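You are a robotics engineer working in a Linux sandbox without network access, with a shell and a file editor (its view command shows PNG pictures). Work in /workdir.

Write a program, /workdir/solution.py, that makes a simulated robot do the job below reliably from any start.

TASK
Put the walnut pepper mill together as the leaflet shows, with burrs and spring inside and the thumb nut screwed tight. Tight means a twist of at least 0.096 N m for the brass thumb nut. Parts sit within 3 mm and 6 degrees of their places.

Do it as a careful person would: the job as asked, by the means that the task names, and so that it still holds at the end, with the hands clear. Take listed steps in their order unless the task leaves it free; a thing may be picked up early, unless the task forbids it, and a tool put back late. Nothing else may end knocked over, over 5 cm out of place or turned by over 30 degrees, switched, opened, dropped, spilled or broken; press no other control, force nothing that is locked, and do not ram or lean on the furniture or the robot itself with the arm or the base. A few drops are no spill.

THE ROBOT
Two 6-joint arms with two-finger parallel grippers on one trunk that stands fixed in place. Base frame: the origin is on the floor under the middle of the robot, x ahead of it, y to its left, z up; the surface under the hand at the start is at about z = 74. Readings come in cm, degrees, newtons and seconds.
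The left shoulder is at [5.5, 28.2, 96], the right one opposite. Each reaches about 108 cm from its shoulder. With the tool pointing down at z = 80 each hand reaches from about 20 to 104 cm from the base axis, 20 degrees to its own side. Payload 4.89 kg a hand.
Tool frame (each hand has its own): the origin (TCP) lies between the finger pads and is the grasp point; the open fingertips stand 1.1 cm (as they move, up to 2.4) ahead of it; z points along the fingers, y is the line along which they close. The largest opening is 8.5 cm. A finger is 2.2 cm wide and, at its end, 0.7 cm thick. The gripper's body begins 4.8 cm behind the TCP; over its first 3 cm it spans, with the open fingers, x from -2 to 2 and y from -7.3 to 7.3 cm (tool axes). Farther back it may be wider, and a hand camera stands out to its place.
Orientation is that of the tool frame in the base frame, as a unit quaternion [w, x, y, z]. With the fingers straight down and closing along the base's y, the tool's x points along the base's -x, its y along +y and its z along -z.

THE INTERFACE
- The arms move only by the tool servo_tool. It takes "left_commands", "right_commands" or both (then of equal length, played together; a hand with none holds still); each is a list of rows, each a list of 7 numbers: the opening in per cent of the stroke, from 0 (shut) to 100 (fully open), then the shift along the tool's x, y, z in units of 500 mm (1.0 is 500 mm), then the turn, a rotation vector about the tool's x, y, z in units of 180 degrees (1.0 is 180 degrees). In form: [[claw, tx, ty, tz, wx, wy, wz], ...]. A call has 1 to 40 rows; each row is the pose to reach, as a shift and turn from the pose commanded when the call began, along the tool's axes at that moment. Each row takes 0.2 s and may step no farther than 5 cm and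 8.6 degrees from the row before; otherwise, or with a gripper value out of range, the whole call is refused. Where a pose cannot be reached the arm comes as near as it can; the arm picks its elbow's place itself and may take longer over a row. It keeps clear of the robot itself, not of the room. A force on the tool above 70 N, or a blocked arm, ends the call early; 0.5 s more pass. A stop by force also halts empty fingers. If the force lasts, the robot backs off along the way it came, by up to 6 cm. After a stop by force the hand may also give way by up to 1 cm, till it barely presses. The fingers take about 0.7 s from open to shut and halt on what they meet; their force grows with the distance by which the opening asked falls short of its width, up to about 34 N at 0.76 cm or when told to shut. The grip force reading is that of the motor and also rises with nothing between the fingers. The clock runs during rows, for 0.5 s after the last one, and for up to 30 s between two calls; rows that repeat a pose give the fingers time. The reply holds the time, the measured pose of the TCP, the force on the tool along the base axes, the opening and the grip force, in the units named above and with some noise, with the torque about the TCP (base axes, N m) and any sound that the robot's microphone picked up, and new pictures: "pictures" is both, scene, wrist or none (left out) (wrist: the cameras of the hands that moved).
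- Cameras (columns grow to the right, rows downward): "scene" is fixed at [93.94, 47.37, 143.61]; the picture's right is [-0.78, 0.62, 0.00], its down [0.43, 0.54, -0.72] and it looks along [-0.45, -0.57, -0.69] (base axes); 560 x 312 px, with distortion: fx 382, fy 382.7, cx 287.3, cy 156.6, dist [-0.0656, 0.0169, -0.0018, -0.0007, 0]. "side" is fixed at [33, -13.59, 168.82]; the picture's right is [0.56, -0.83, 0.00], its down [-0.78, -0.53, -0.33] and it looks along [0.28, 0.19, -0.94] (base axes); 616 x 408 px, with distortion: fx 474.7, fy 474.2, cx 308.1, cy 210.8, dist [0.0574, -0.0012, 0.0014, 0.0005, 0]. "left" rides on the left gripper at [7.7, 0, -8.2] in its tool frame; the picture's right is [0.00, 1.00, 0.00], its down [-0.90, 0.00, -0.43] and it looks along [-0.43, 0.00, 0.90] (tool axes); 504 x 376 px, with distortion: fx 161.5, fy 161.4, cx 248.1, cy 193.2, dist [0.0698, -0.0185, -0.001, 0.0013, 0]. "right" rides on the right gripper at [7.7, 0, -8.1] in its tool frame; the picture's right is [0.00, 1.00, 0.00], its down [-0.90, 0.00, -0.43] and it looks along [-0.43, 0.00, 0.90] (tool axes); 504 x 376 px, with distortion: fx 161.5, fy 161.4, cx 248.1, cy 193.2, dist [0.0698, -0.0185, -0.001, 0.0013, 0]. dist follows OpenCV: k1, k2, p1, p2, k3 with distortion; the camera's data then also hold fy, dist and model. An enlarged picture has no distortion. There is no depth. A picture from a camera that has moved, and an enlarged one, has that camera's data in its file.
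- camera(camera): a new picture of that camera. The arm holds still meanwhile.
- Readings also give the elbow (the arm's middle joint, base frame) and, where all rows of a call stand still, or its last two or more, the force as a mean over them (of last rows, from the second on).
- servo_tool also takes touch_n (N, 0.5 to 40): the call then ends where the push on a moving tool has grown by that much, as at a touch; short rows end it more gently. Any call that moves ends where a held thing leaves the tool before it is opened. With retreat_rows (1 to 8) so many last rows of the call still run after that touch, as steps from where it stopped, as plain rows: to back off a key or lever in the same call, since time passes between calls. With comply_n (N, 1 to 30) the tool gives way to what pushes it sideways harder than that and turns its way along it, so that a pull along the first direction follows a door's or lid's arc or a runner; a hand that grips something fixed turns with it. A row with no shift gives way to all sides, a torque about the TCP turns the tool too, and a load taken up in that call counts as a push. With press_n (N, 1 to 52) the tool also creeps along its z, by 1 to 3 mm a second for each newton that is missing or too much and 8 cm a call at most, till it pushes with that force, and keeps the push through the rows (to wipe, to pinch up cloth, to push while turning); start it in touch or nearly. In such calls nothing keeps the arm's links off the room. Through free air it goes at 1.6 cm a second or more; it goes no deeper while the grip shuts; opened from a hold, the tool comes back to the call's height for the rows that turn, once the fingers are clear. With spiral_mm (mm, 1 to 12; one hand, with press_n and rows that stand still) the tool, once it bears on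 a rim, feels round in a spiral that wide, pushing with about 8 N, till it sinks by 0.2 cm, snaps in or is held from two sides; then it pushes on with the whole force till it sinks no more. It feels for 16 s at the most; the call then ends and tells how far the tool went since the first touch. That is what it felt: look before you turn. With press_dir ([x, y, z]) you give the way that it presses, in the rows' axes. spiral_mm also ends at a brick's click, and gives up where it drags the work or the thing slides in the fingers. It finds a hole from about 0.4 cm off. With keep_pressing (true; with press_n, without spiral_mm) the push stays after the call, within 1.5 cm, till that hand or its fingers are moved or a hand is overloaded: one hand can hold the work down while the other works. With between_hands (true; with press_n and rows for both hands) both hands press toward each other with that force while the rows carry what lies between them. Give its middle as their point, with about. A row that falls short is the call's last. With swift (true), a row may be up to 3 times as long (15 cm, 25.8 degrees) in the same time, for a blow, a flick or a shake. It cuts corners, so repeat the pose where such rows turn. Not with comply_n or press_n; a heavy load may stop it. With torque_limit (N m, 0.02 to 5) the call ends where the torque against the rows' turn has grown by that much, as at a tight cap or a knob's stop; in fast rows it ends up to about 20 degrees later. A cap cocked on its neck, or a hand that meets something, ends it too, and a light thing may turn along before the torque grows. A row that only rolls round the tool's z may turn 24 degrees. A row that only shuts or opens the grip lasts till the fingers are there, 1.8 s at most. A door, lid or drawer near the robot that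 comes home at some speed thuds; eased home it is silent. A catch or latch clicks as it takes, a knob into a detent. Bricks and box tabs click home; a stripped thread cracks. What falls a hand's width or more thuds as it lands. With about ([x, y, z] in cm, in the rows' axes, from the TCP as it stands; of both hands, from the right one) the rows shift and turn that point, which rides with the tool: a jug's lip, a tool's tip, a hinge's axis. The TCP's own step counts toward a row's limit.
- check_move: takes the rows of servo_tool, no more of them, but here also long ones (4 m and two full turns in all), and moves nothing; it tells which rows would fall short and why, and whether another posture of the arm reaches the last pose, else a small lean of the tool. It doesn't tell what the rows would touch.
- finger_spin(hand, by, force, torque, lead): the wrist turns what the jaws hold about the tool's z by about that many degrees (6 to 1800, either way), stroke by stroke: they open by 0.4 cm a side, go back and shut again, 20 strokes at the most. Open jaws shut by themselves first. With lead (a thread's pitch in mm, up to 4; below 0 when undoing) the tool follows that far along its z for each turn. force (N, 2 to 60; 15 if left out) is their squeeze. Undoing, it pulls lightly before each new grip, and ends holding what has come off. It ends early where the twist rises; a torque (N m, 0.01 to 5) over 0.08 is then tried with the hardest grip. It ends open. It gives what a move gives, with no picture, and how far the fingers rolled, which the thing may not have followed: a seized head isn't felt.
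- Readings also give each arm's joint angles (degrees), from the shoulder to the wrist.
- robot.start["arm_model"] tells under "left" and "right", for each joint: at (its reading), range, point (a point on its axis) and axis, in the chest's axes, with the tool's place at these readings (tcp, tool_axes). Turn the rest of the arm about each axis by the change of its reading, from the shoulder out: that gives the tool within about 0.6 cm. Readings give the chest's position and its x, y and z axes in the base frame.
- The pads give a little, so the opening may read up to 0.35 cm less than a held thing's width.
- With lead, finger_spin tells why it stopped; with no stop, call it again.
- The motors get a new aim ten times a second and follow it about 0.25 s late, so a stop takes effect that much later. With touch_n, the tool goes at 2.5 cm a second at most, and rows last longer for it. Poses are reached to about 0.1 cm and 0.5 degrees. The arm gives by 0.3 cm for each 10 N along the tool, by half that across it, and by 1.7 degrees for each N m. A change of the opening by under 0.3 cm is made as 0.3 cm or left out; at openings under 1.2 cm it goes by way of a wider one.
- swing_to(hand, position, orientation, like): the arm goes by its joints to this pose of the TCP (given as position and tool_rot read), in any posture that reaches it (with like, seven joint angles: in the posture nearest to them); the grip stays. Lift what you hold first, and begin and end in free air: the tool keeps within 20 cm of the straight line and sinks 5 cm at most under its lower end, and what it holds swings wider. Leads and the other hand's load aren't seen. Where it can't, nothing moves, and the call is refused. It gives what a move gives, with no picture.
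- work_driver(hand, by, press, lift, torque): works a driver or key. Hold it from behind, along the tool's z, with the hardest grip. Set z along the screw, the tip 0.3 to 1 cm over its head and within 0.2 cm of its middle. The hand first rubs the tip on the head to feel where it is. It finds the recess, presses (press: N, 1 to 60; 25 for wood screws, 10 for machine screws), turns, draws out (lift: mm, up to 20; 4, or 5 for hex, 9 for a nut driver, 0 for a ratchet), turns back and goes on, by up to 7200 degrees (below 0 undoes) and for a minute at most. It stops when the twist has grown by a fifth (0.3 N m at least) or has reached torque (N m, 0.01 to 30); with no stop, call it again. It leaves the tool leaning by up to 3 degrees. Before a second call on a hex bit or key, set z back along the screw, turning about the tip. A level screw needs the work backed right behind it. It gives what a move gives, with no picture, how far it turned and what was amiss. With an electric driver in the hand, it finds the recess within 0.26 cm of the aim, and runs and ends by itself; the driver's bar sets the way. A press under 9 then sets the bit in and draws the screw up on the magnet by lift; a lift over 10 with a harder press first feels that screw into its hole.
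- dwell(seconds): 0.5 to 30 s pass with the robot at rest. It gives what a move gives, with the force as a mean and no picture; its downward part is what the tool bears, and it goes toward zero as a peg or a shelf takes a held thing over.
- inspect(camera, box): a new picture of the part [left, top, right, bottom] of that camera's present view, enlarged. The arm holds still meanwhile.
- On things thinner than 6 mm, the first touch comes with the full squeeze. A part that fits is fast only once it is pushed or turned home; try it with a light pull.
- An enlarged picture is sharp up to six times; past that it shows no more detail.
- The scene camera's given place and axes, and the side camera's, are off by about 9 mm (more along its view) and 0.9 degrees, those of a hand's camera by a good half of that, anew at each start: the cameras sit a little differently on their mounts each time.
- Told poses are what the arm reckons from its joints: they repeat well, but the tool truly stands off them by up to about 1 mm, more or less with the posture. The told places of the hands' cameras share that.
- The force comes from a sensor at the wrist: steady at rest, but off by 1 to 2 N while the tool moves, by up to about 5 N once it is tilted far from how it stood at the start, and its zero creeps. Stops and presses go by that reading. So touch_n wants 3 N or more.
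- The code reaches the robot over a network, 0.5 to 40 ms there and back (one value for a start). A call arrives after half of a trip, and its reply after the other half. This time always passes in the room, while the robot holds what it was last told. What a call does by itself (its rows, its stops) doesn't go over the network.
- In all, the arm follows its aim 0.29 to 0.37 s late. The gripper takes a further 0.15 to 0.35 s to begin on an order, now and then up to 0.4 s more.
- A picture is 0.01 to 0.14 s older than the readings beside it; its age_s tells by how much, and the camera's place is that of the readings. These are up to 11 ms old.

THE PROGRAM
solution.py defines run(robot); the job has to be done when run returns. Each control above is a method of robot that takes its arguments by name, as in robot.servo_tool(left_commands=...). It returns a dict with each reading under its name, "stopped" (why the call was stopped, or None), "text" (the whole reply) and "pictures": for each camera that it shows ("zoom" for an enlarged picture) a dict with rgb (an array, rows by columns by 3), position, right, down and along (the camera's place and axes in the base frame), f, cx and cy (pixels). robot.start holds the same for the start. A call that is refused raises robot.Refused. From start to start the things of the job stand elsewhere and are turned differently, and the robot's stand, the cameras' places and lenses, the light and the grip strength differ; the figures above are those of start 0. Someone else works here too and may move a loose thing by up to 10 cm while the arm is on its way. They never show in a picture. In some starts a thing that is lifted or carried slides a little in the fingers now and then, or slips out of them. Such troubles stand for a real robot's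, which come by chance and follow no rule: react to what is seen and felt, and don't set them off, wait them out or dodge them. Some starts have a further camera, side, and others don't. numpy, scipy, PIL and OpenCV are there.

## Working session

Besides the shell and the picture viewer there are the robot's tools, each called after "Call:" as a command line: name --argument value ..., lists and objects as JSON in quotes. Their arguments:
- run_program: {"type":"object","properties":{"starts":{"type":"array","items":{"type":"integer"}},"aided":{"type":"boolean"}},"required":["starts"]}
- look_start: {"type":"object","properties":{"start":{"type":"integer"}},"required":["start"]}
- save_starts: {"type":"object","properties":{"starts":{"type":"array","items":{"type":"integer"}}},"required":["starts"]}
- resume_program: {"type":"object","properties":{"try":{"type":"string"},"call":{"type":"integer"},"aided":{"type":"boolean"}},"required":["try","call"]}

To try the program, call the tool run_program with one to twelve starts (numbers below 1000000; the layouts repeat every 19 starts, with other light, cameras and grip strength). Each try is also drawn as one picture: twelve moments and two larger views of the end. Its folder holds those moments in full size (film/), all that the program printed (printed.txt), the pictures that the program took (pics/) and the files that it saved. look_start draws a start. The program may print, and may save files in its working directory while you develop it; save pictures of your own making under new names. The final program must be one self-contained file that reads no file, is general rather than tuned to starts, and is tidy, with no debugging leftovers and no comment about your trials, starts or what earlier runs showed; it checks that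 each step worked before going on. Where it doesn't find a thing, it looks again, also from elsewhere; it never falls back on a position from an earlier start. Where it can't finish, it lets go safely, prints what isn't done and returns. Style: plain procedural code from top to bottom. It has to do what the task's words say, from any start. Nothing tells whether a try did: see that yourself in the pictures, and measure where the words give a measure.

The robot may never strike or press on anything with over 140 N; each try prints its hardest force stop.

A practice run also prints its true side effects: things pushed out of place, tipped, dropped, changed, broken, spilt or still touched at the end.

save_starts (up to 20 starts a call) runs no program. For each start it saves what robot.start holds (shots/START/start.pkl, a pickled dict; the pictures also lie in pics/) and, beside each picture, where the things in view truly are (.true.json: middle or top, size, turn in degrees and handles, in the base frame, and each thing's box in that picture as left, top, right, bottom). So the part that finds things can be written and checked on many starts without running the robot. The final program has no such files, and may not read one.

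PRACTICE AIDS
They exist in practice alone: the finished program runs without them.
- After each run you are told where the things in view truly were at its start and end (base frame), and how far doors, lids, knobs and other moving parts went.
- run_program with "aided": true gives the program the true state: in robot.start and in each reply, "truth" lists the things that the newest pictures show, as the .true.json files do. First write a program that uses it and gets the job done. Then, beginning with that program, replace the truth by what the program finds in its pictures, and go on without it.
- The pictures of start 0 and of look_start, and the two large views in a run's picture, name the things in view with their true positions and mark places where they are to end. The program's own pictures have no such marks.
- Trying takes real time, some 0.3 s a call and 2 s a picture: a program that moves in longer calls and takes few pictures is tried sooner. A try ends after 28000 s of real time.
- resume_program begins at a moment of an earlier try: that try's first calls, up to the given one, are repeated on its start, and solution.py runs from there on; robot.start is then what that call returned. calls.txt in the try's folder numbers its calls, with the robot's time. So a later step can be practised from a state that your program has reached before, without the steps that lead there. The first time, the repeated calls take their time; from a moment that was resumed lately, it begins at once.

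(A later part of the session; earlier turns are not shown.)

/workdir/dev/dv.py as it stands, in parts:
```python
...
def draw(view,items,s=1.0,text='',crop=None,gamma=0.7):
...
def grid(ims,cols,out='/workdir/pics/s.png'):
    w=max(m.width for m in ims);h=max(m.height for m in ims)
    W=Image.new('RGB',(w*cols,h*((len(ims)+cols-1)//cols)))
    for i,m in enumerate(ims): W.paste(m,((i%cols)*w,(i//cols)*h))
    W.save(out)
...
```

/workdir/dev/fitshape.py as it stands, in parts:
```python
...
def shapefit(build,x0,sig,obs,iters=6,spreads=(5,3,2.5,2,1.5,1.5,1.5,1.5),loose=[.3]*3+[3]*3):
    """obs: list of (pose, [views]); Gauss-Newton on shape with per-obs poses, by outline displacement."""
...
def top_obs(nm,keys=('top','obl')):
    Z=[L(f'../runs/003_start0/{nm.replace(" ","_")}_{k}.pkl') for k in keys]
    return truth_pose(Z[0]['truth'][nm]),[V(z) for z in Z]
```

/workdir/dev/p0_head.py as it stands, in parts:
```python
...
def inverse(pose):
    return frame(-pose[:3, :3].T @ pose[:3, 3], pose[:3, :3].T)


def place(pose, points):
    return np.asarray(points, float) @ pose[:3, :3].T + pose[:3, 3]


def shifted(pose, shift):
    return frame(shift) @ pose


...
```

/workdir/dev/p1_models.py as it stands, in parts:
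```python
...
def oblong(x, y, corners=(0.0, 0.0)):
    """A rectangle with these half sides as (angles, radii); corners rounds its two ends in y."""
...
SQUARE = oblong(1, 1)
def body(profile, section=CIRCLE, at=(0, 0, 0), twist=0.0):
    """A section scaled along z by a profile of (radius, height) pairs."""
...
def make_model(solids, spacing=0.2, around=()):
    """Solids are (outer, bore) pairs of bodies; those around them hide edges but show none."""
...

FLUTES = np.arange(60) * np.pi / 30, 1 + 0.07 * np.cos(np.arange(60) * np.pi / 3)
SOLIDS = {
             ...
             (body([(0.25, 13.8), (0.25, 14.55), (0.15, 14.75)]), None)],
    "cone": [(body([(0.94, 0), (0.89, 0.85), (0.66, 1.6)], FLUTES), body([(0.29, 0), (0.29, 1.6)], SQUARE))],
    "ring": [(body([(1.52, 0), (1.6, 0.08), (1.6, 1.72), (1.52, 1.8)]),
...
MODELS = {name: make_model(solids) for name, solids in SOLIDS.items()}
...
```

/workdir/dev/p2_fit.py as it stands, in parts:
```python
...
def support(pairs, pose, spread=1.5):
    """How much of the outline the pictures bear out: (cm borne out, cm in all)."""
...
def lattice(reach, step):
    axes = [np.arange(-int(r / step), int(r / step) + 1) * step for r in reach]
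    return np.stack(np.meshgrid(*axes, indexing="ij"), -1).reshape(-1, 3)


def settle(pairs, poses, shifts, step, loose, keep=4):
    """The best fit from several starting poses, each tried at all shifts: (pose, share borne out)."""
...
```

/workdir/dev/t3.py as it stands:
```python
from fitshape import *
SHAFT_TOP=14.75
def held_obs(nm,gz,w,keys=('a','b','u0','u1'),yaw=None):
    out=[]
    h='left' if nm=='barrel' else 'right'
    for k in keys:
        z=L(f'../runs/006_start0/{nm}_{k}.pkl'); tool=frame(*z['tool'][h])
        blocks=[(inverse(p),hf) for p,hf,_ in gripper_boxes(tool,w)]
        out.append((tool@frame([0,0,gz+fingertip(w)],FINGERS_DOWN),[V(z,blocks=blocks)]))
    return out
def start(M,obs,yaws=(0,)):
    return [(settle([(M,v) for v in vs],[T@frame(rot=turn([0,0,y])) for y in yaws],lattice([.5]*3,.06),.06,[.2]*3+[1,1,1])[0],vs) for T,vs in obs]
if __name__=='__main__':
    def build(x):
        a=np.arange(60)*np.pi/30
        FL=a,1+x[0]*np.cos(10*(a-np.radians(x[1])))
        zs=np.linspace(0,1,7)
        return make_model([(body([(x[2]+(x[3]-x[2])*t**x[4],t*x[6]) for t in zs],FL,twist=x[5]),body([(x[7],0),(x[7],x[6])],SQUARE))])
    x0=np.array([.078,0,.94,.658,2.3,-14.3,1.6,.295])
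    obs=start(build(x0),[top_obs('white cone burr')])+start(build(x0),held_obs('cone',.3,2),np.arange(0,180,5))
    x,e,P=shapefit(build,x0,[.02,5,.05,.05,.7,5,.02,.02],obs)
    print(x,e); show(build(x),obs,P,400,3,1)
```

View /workdir/pics/s.png

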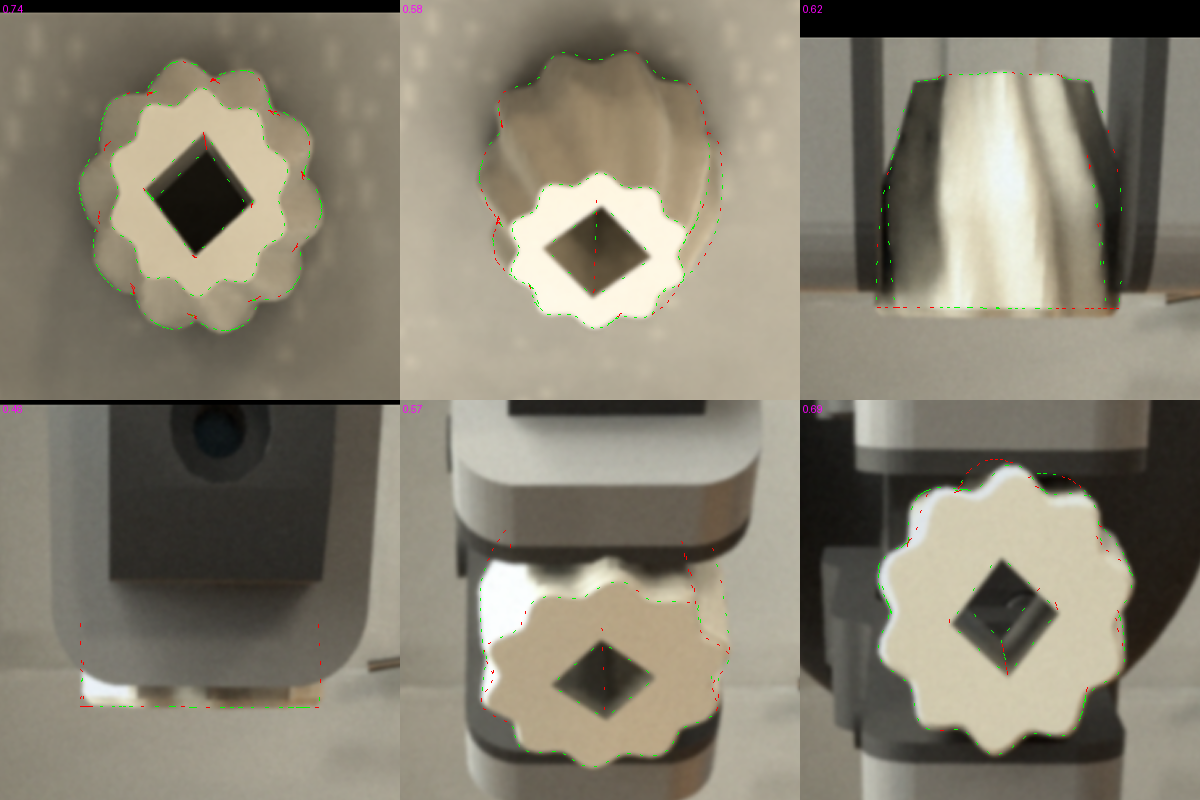

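```bash
cd /workdir/dev; python - <<'E'
s=open('p1_models.py').read()
s=s.replace("1 + 0.07 * np.cos","1 + 0.075 * np.cos")
s=s.replace('''[(body([(0.94, 0), (0.89, 0.85), (0.66, 1.6)], FLUTES), body([(0.29, 0), (0.29, 1.6)], SQUARE))]''','''[(body([(0.94, 0), (0.93, 0.3), (0.92, 0.6), (0.9, 0.85), (0.82, 1.1), (0.74, 1.35), (0.658, 1.6)],
                   FLUTES, twist=-14.3), body([(0.295, 0), (0.295, 1.6)], SQUARE))]''')
open('p1_models.py','w').write(s)
E
cat > t4.py <<'E'
from t3 import *
ims=[]
for nm,full,gz,w in [('ring','grey ring burr',.9,3.2),('barrel','walnut barrel',7.6,5.2),('disc','brass bearing disc',.4,5),('head','walnut mill head',1,5.2)]:
    M=MODELS[nm]
    obs=start(M,[top_obs(full)])+start(M,held_obs(nm,gz,w,('a','u0')))
    print(nm,(inverse(top_obs(full)[0])@obs[0][0])[:3,3])
    for T,vs in obs:
        for v in vs:
            f,t=support([(M,v)],T)
            ims.append(draw(v,[(M,T)],s=380,crop=(place(T,M['middle']),M['size']*.42),text='%.2f'%(f/t)))
grid(ims,4)
E
time python t4.py
```

```text
ring [-0.071 -0.058 -0.106]
barrel [-0.091 -0.005  0.167]
disc [ 0.003  0.03  -0.036]
head [-0.001  0.005  0.011]
real	0m3.010s
user	0m3.147s
sys	0m0.116s
```

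View /workdir/pics/s.png

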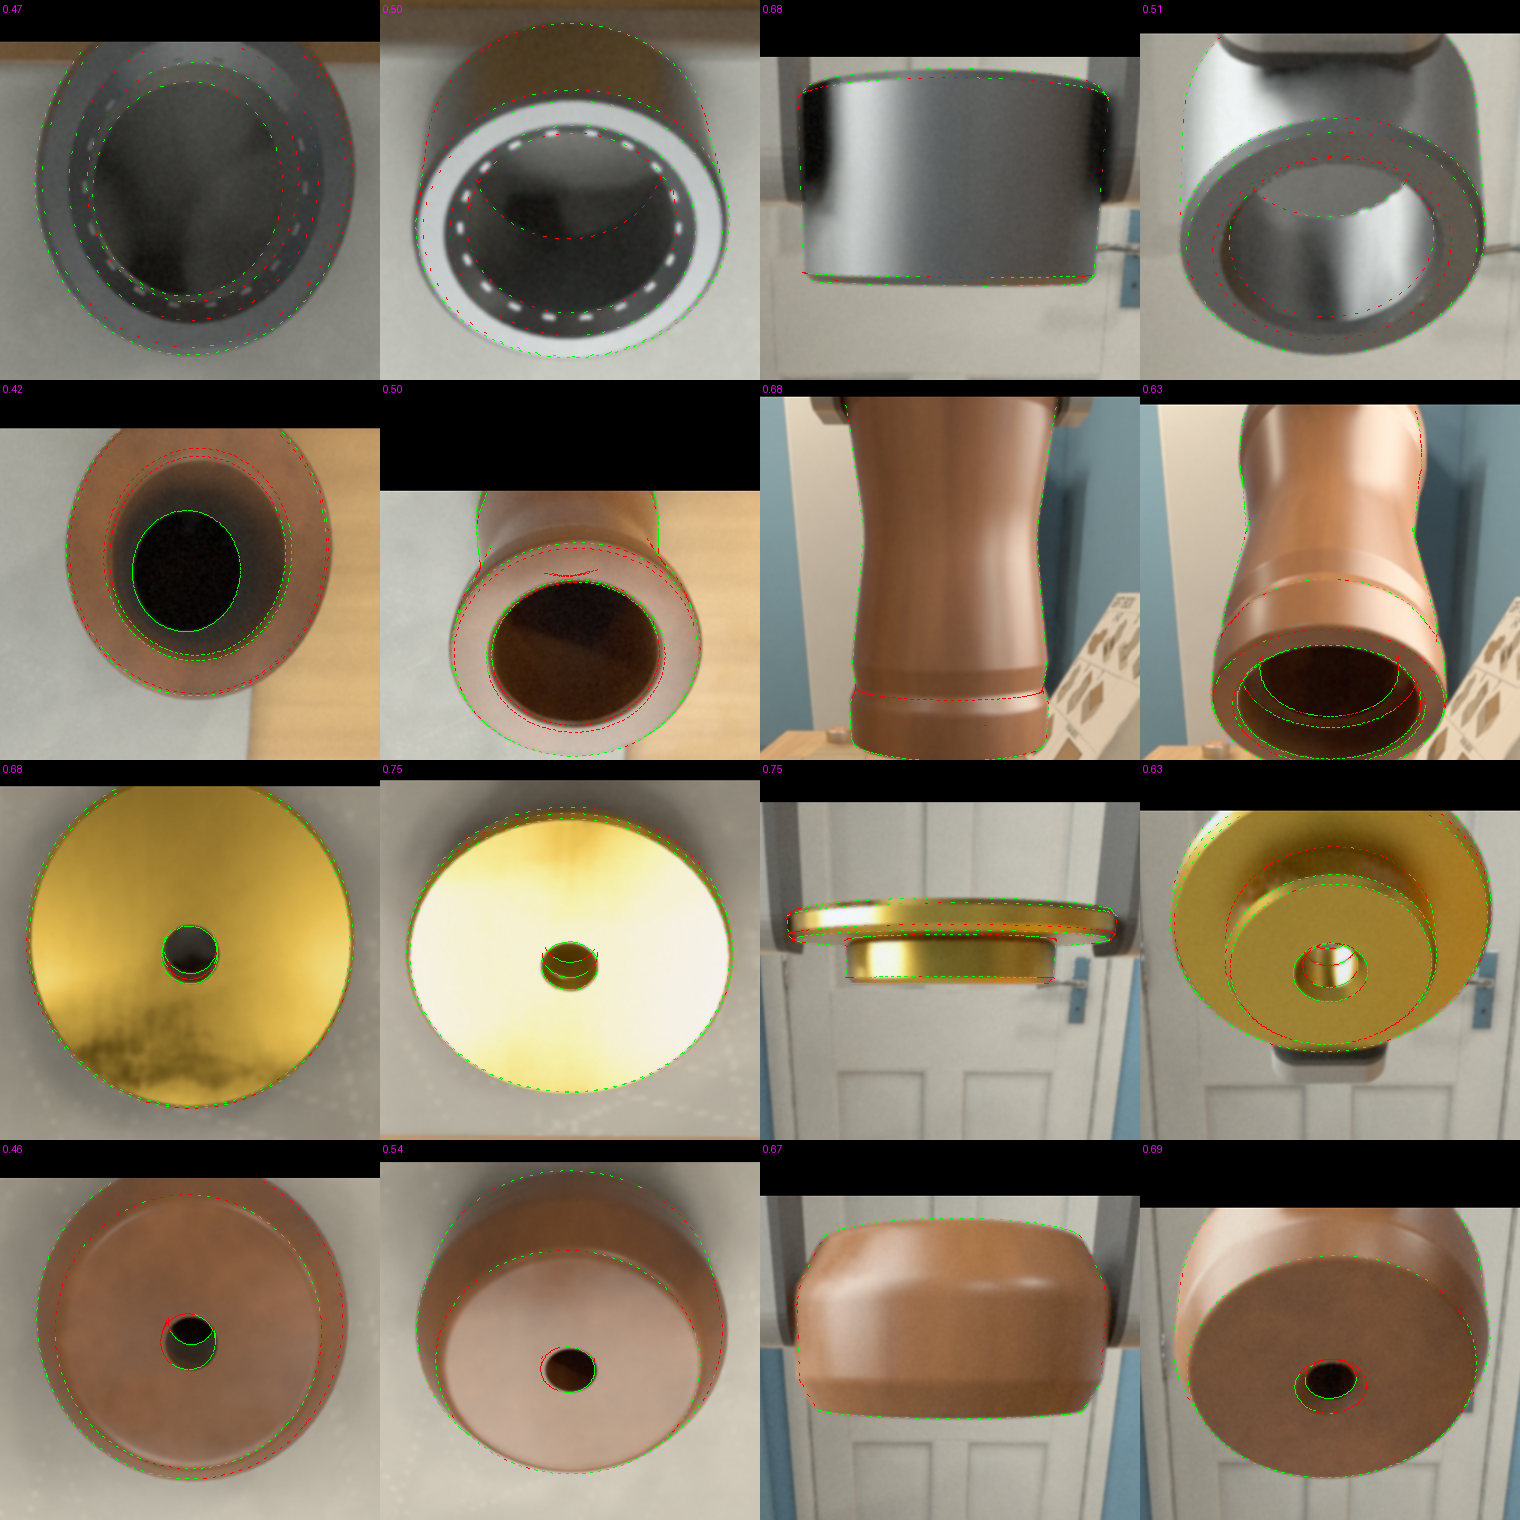

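```bash
cd /workdir/dev; cat > t5.py <<'E'
from t3 import *
def fit(nm,full,gz,w,build,x0,sig,keys=('top','obl'),hk=('a','b','u0','u1')):
    x0=np.array(x0,float); M=build(x0)
    obs=start(M,[top_obs(full,keys)])+start(M,held_obs(nm,gz,w,hk))
    x,e,P=shapefit(build,x0,sig,obs,spreads=(6,5,4,3,3,2,2,1.5,1.5),loose=[.3]*3+[2]*3)
    print(nm,np.round(x,3),'\n   ',e,(inverse(top_obs(full)[0])@P[0])[:3,3])
    M=build(x); ims=[]
    for (T0,vs),T in zip(obs,P):
        for v in vs:
            f,t=support([(M,v)],T)
            ims.append(draw(v,[(M,T)],s=300,crop=(place(T,M['middle']),M['size']*.45),text='%.2f'%(f/t)))
    return ims[:2]+ims[-4:-3]+ims[-2:]
ims=[]
ims+=fit('ring','grey ring burr',.9,3.2,lambda x:make_model([(body([(x[0],0),(1.6,x[1]),(1.6,1.8-x[2]),(x[3],1.8)]),body([(x[4],0),(x[5],x[6]),(x[5],1.8-x[7]),(x[8],1.8)]))]),[1.52,.08,.08,1.52,1.25,1.1,.15,.15,1.25],[.04]*9,keys=('top','obl','obl2'))
ims+=fit('head','walnut mill head',1,5.2,lambda x:make_model([(body([(x[0],0),(x[1],x[2]),(x[3],x[4]),(x[5],x[6]),(x[7],2.5)]),body([(x[8],0),(x[9],x[10]),(x[9],2.5)]))]),[2.38,2.6,.45,2.6,1.6,2.15,2.4,2.03,.56,.4,.17],[.08]*11)
ims+=fit('barrel','walnut barrel',7.6,5.2,lambda x:make_model([(body([(x[0],0),(2.8,.1),(2.8,x[1]),(x[2],x[3]),(x[4],x[5]),(x[6],x[7]),(x[8],x[9]),(x[10],x[11]),(x[12],8.7),(x[13],8.8)]),body([(x[14],0),(x[15],.1),(x[15],x[16]),(x[17],x[16]+.01),(x[17],8.7),(x[18],8.8)]))]),[2.72,1.05,2.6,1.45,2.67,2.05,2.2,5.2,2.42,7.4,2.55,8,2.55,2.48,2.3,2.2,1.1,1.7,1.78],[.08]*19,keys=('top','obl','obl2'))
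ims+=fit('disc','brass bearing disc',.4,5,lambda x:make_model([(body([(x[0],0),(x[1],.08),(x[1],x[2])]),body([(x[3],0),(x[4],.15),(x[4],x[2])])),(body([(x[5],x[2]),(2.5,x[2]+.06),(2.5,x[6]-.06),(x[7],x[6])]),body([(x[4],x[2]),(x[4],x[6])]))]),[1.56,1.64,.6,.58,.42,2.44,.95,2.44],[.04]*8)
ims+=fit('nut','brass thumb nut',.6,2,lambda x:make_model([(body([(x[0],0),(x[1],.07),(x[1],x[2]),(x[3],x[4]),(x[5],x[6]),(.01,x[7])]),body([(x[8],0),(x[9],.14),(x[9],1.2)]))]),[.93,1,1.25,.9,1.52,.5,1.83,1.93,.42,.28],[.04]*10)
grid(ims,5)
E
time python t5.py
```

```text
ring [1.519 0.08  0.024 1.474 1.177 1.08  0.115 0.177 1.285] 
    [0.003 0.003 0.004 0.027 0.003 0.002 0.007 0.009 0.002] [-0.062 -0.008 -0.106]
head [2.402 2.645 0.494 2.612 1.665 2.174 2.34  2.026 0.598 0.412 0.146] 
    [0.005 0.006 0.02  0.005 0.017 0.034 0.045 0.004 0.005 0.003 0.012] [-0.021  0.006  0.041]
barrel [2.784 1.119 2.629 1.535 2.683 2.104 2.176 5.169 2.431 7.376 2.591 7.992 2.592 2.576 2.245 2.2   1.054 1.692 1.792] 
    [0.005 0.043 0.014 0.049 0.007 0.05  0.009 0.048 0.015 0.065 0.008 0.045 0.004 0.002 0.006 0.006 0.016 0.002 0.003] [-0.069  0.003  0.004]
disc [1.55  1.637 0.603 0.57  0.428 2.428 0.938 2.456] 
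    [0.003 0.003 0.003 0.005 0.003 0.004 0.004 0.003] [ 0.011  0.036 -0.045]
nut [0.909 0.996 1.251 0.991 1.473 0.504 1.849 1.973 0.415 0.286] 
    [0.006 0.006 0.04  0.004 0.015 0.023 0.017 0.016 0.005 0.005] [ 0.05   0.032 -0.22 ]
real	0m40.637s
user	0m40.396s
sys	0m0.222s
```

View /workdir/pics/s.png

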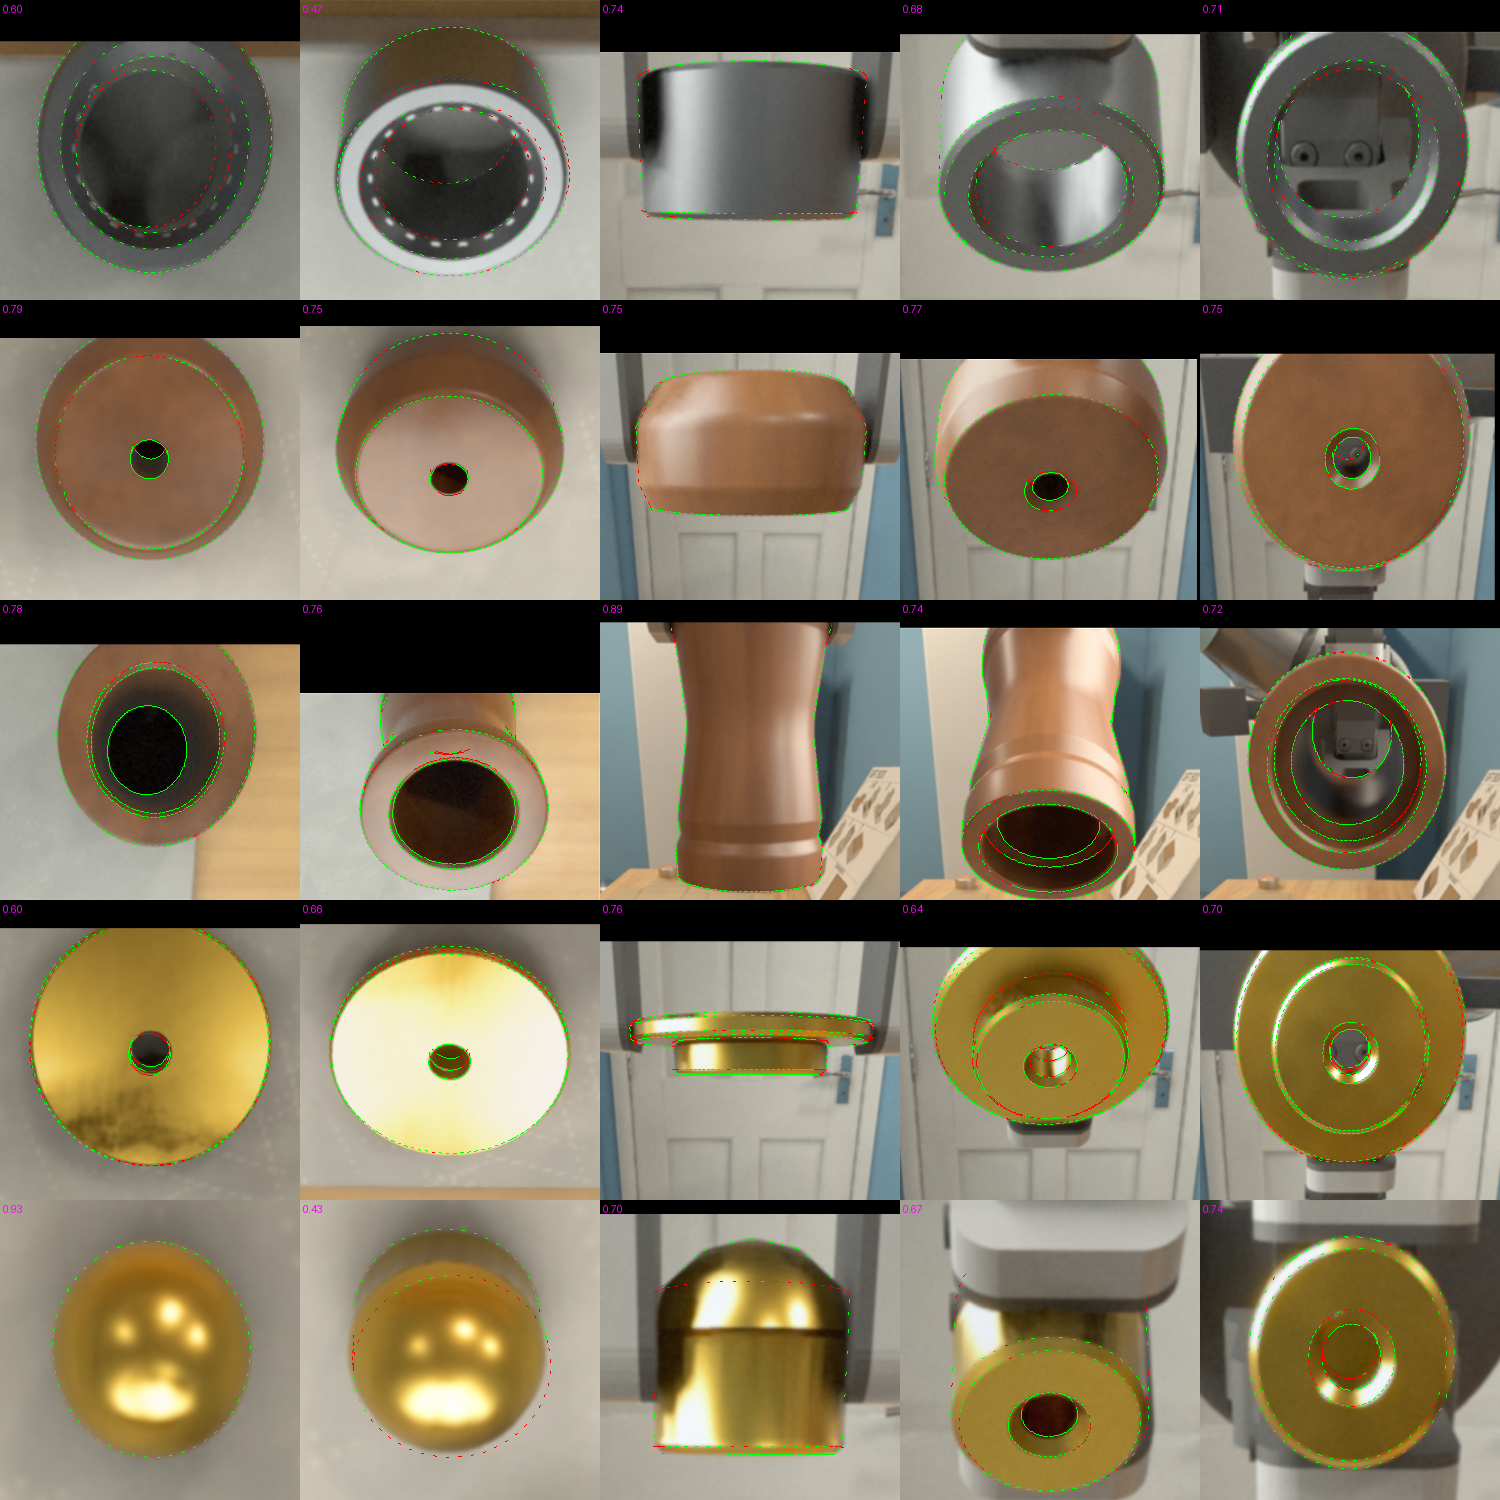

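```bash
cd /workdir/dev; cat > t6.py <<'E'
from t3 import *
def fit(nm,full,gz,w,build,x0,sig,keys=('top','obl'),hk=('a','b','u0','u1'),s=380):
    x0=np.array(x0,float); M=build(x0)
    o=top_obs(full,keys); o=(shifted(o[0],[0,0,-.05]),o[1])
    T,_=settle([(M,v) for v in o[1]],[o[0]],lattice([.3,.3,0],.05),.05,[.2,.2,.02,.3,.3,2])
    obs=[(T,o[1])]+start(M,held_obs(nm,gz,w,hk))
    x,e,P=shapefit(build,x0,sig,obs,spreads=(6,5,4,3,3,2,2,1.5,1.5),loose=[[.2,.2,.02,.3,.3,2]]+[[.3]*3+[2]*3]*len(hk))
    print(nm,np.round(x,3),'\n   ',e,(inverse(top_obs(full)[0])@P[0])[:3,3])
    M=build(x); ims=[]
    for (T0,vs),T in zip(obs,P):
        for v in vs:
            f,t=support([(M,v)],T)
            ims.append(draw(v,[(M,T)],s=s,crop=(place(T,M['middle']),M['size']*.45) if nm!='foot' else (T[:3,3]+[0,0,1.5],3.5),text='%.2f'%(f/t)))
    return ims
ims=[]
ims+=fit('nut','brass thumb nut',.6,2,lambda x:make_model([(body([(.91,0),(1,.08),(1,x[0]),(x[1],x[0]+.03),(x[2],1.48),(x[3],1.78),(.01,x[4])]),body([(.42,0),(.285,.14),(.285,1.2)]))]),[1.1,.96,.85,.5,1.92],[.03]*5,hk=('a','u0'))
ims+=fit('spring','steel spring',1.2,1.3,lambda x:make_model([(body([(x[0],0),(x[0],2.4)]),body([(x[1],0),(x[1],2.4)]))]),[.65,.52],[.01]*2,hk=('a','u0'))
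ims+=fit('crank','brass crank',1.2,1.3,lambda x:make_model([(body([(x[0],0),(x[0],x[1]-.04),(x[0]-.04,x[1])]),body([(x[2],0),(x[2],x[1])],SQUARE)),(body([(1,x[3]),(1,x[4])],oblong((x[5]-.7)/2,x[6]),at=((x[5]+.7)/2,0,0)),None),(body([(x[7],x[4]),(x[8],x[9]),(x[10],x[11]),(x[12],2.2)],at=(x[13],0,0)),None)]),[.85,.7,.29,.0,.3,5.4,.42,.5,.7,.9,.7,1.6,.4,4.9],[.05,.1,.02,.1,.1,.2,.05,.1,.1,.1,.1,.1,.1,.1],hk=())
ims+=[Image.fromarray(L(f'../runs/006_start0/crank_{k}.pkl')['rgb']).resize((380,283)) for k in('a','b')]
ims+=fit('foot','mill foot',1.2,1.3,lambda x:make_model([(body([(2.7, 0), (2.8, 0.1), (2.8, x[0]), (x[1], 1.4)]), None),(body([(x[2], 1.4), (x[2], x[3]-.08), (x[4], x[3])]), body([(x[5], 1.4), (x[5], x[3]-.1), (x[6], x[3])]))]+SOLIDS['foot'][2:]),[1.3,2.7,2.13,2.4,2.05,1.65,1.77],[.04]*7,keys=('top','obl','obl2'),hk=())
grid(ims,4)
E
time python t6.py
```

```text
nut [1.097 0.976 0.921 0.526 1.931] 
    [0.006 0.005 0.005 0.019 0.013] [ 0.018  0.046 -0.089]
spring [0.644 0.534] 
    [0.002 0.003] [-0.021  0.038 -0.087]
crank [ 0.89   0.782  0.29  -0.     0.333  5.449  0.417  0.466  0.665  0.873  0.717  1.637  0.401  4.891] 
    [0.004 0.023 0.007 0.028 0.022 0.039 0.005 0.028 0.017 0.089 0.007 0.037 0.007 0.01 ] [0.121 0.022 0.011]
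foot [1.201 2.716 2.101 2.413 2.068 1.684 1.749] 
    [0.024 0.005 0.006 0.02  0.006 0.006 0.006] [ 0.032 -0.111 -0.097]
real	0m13.292s
user	0m13.192s
sys	0m0.161s
```

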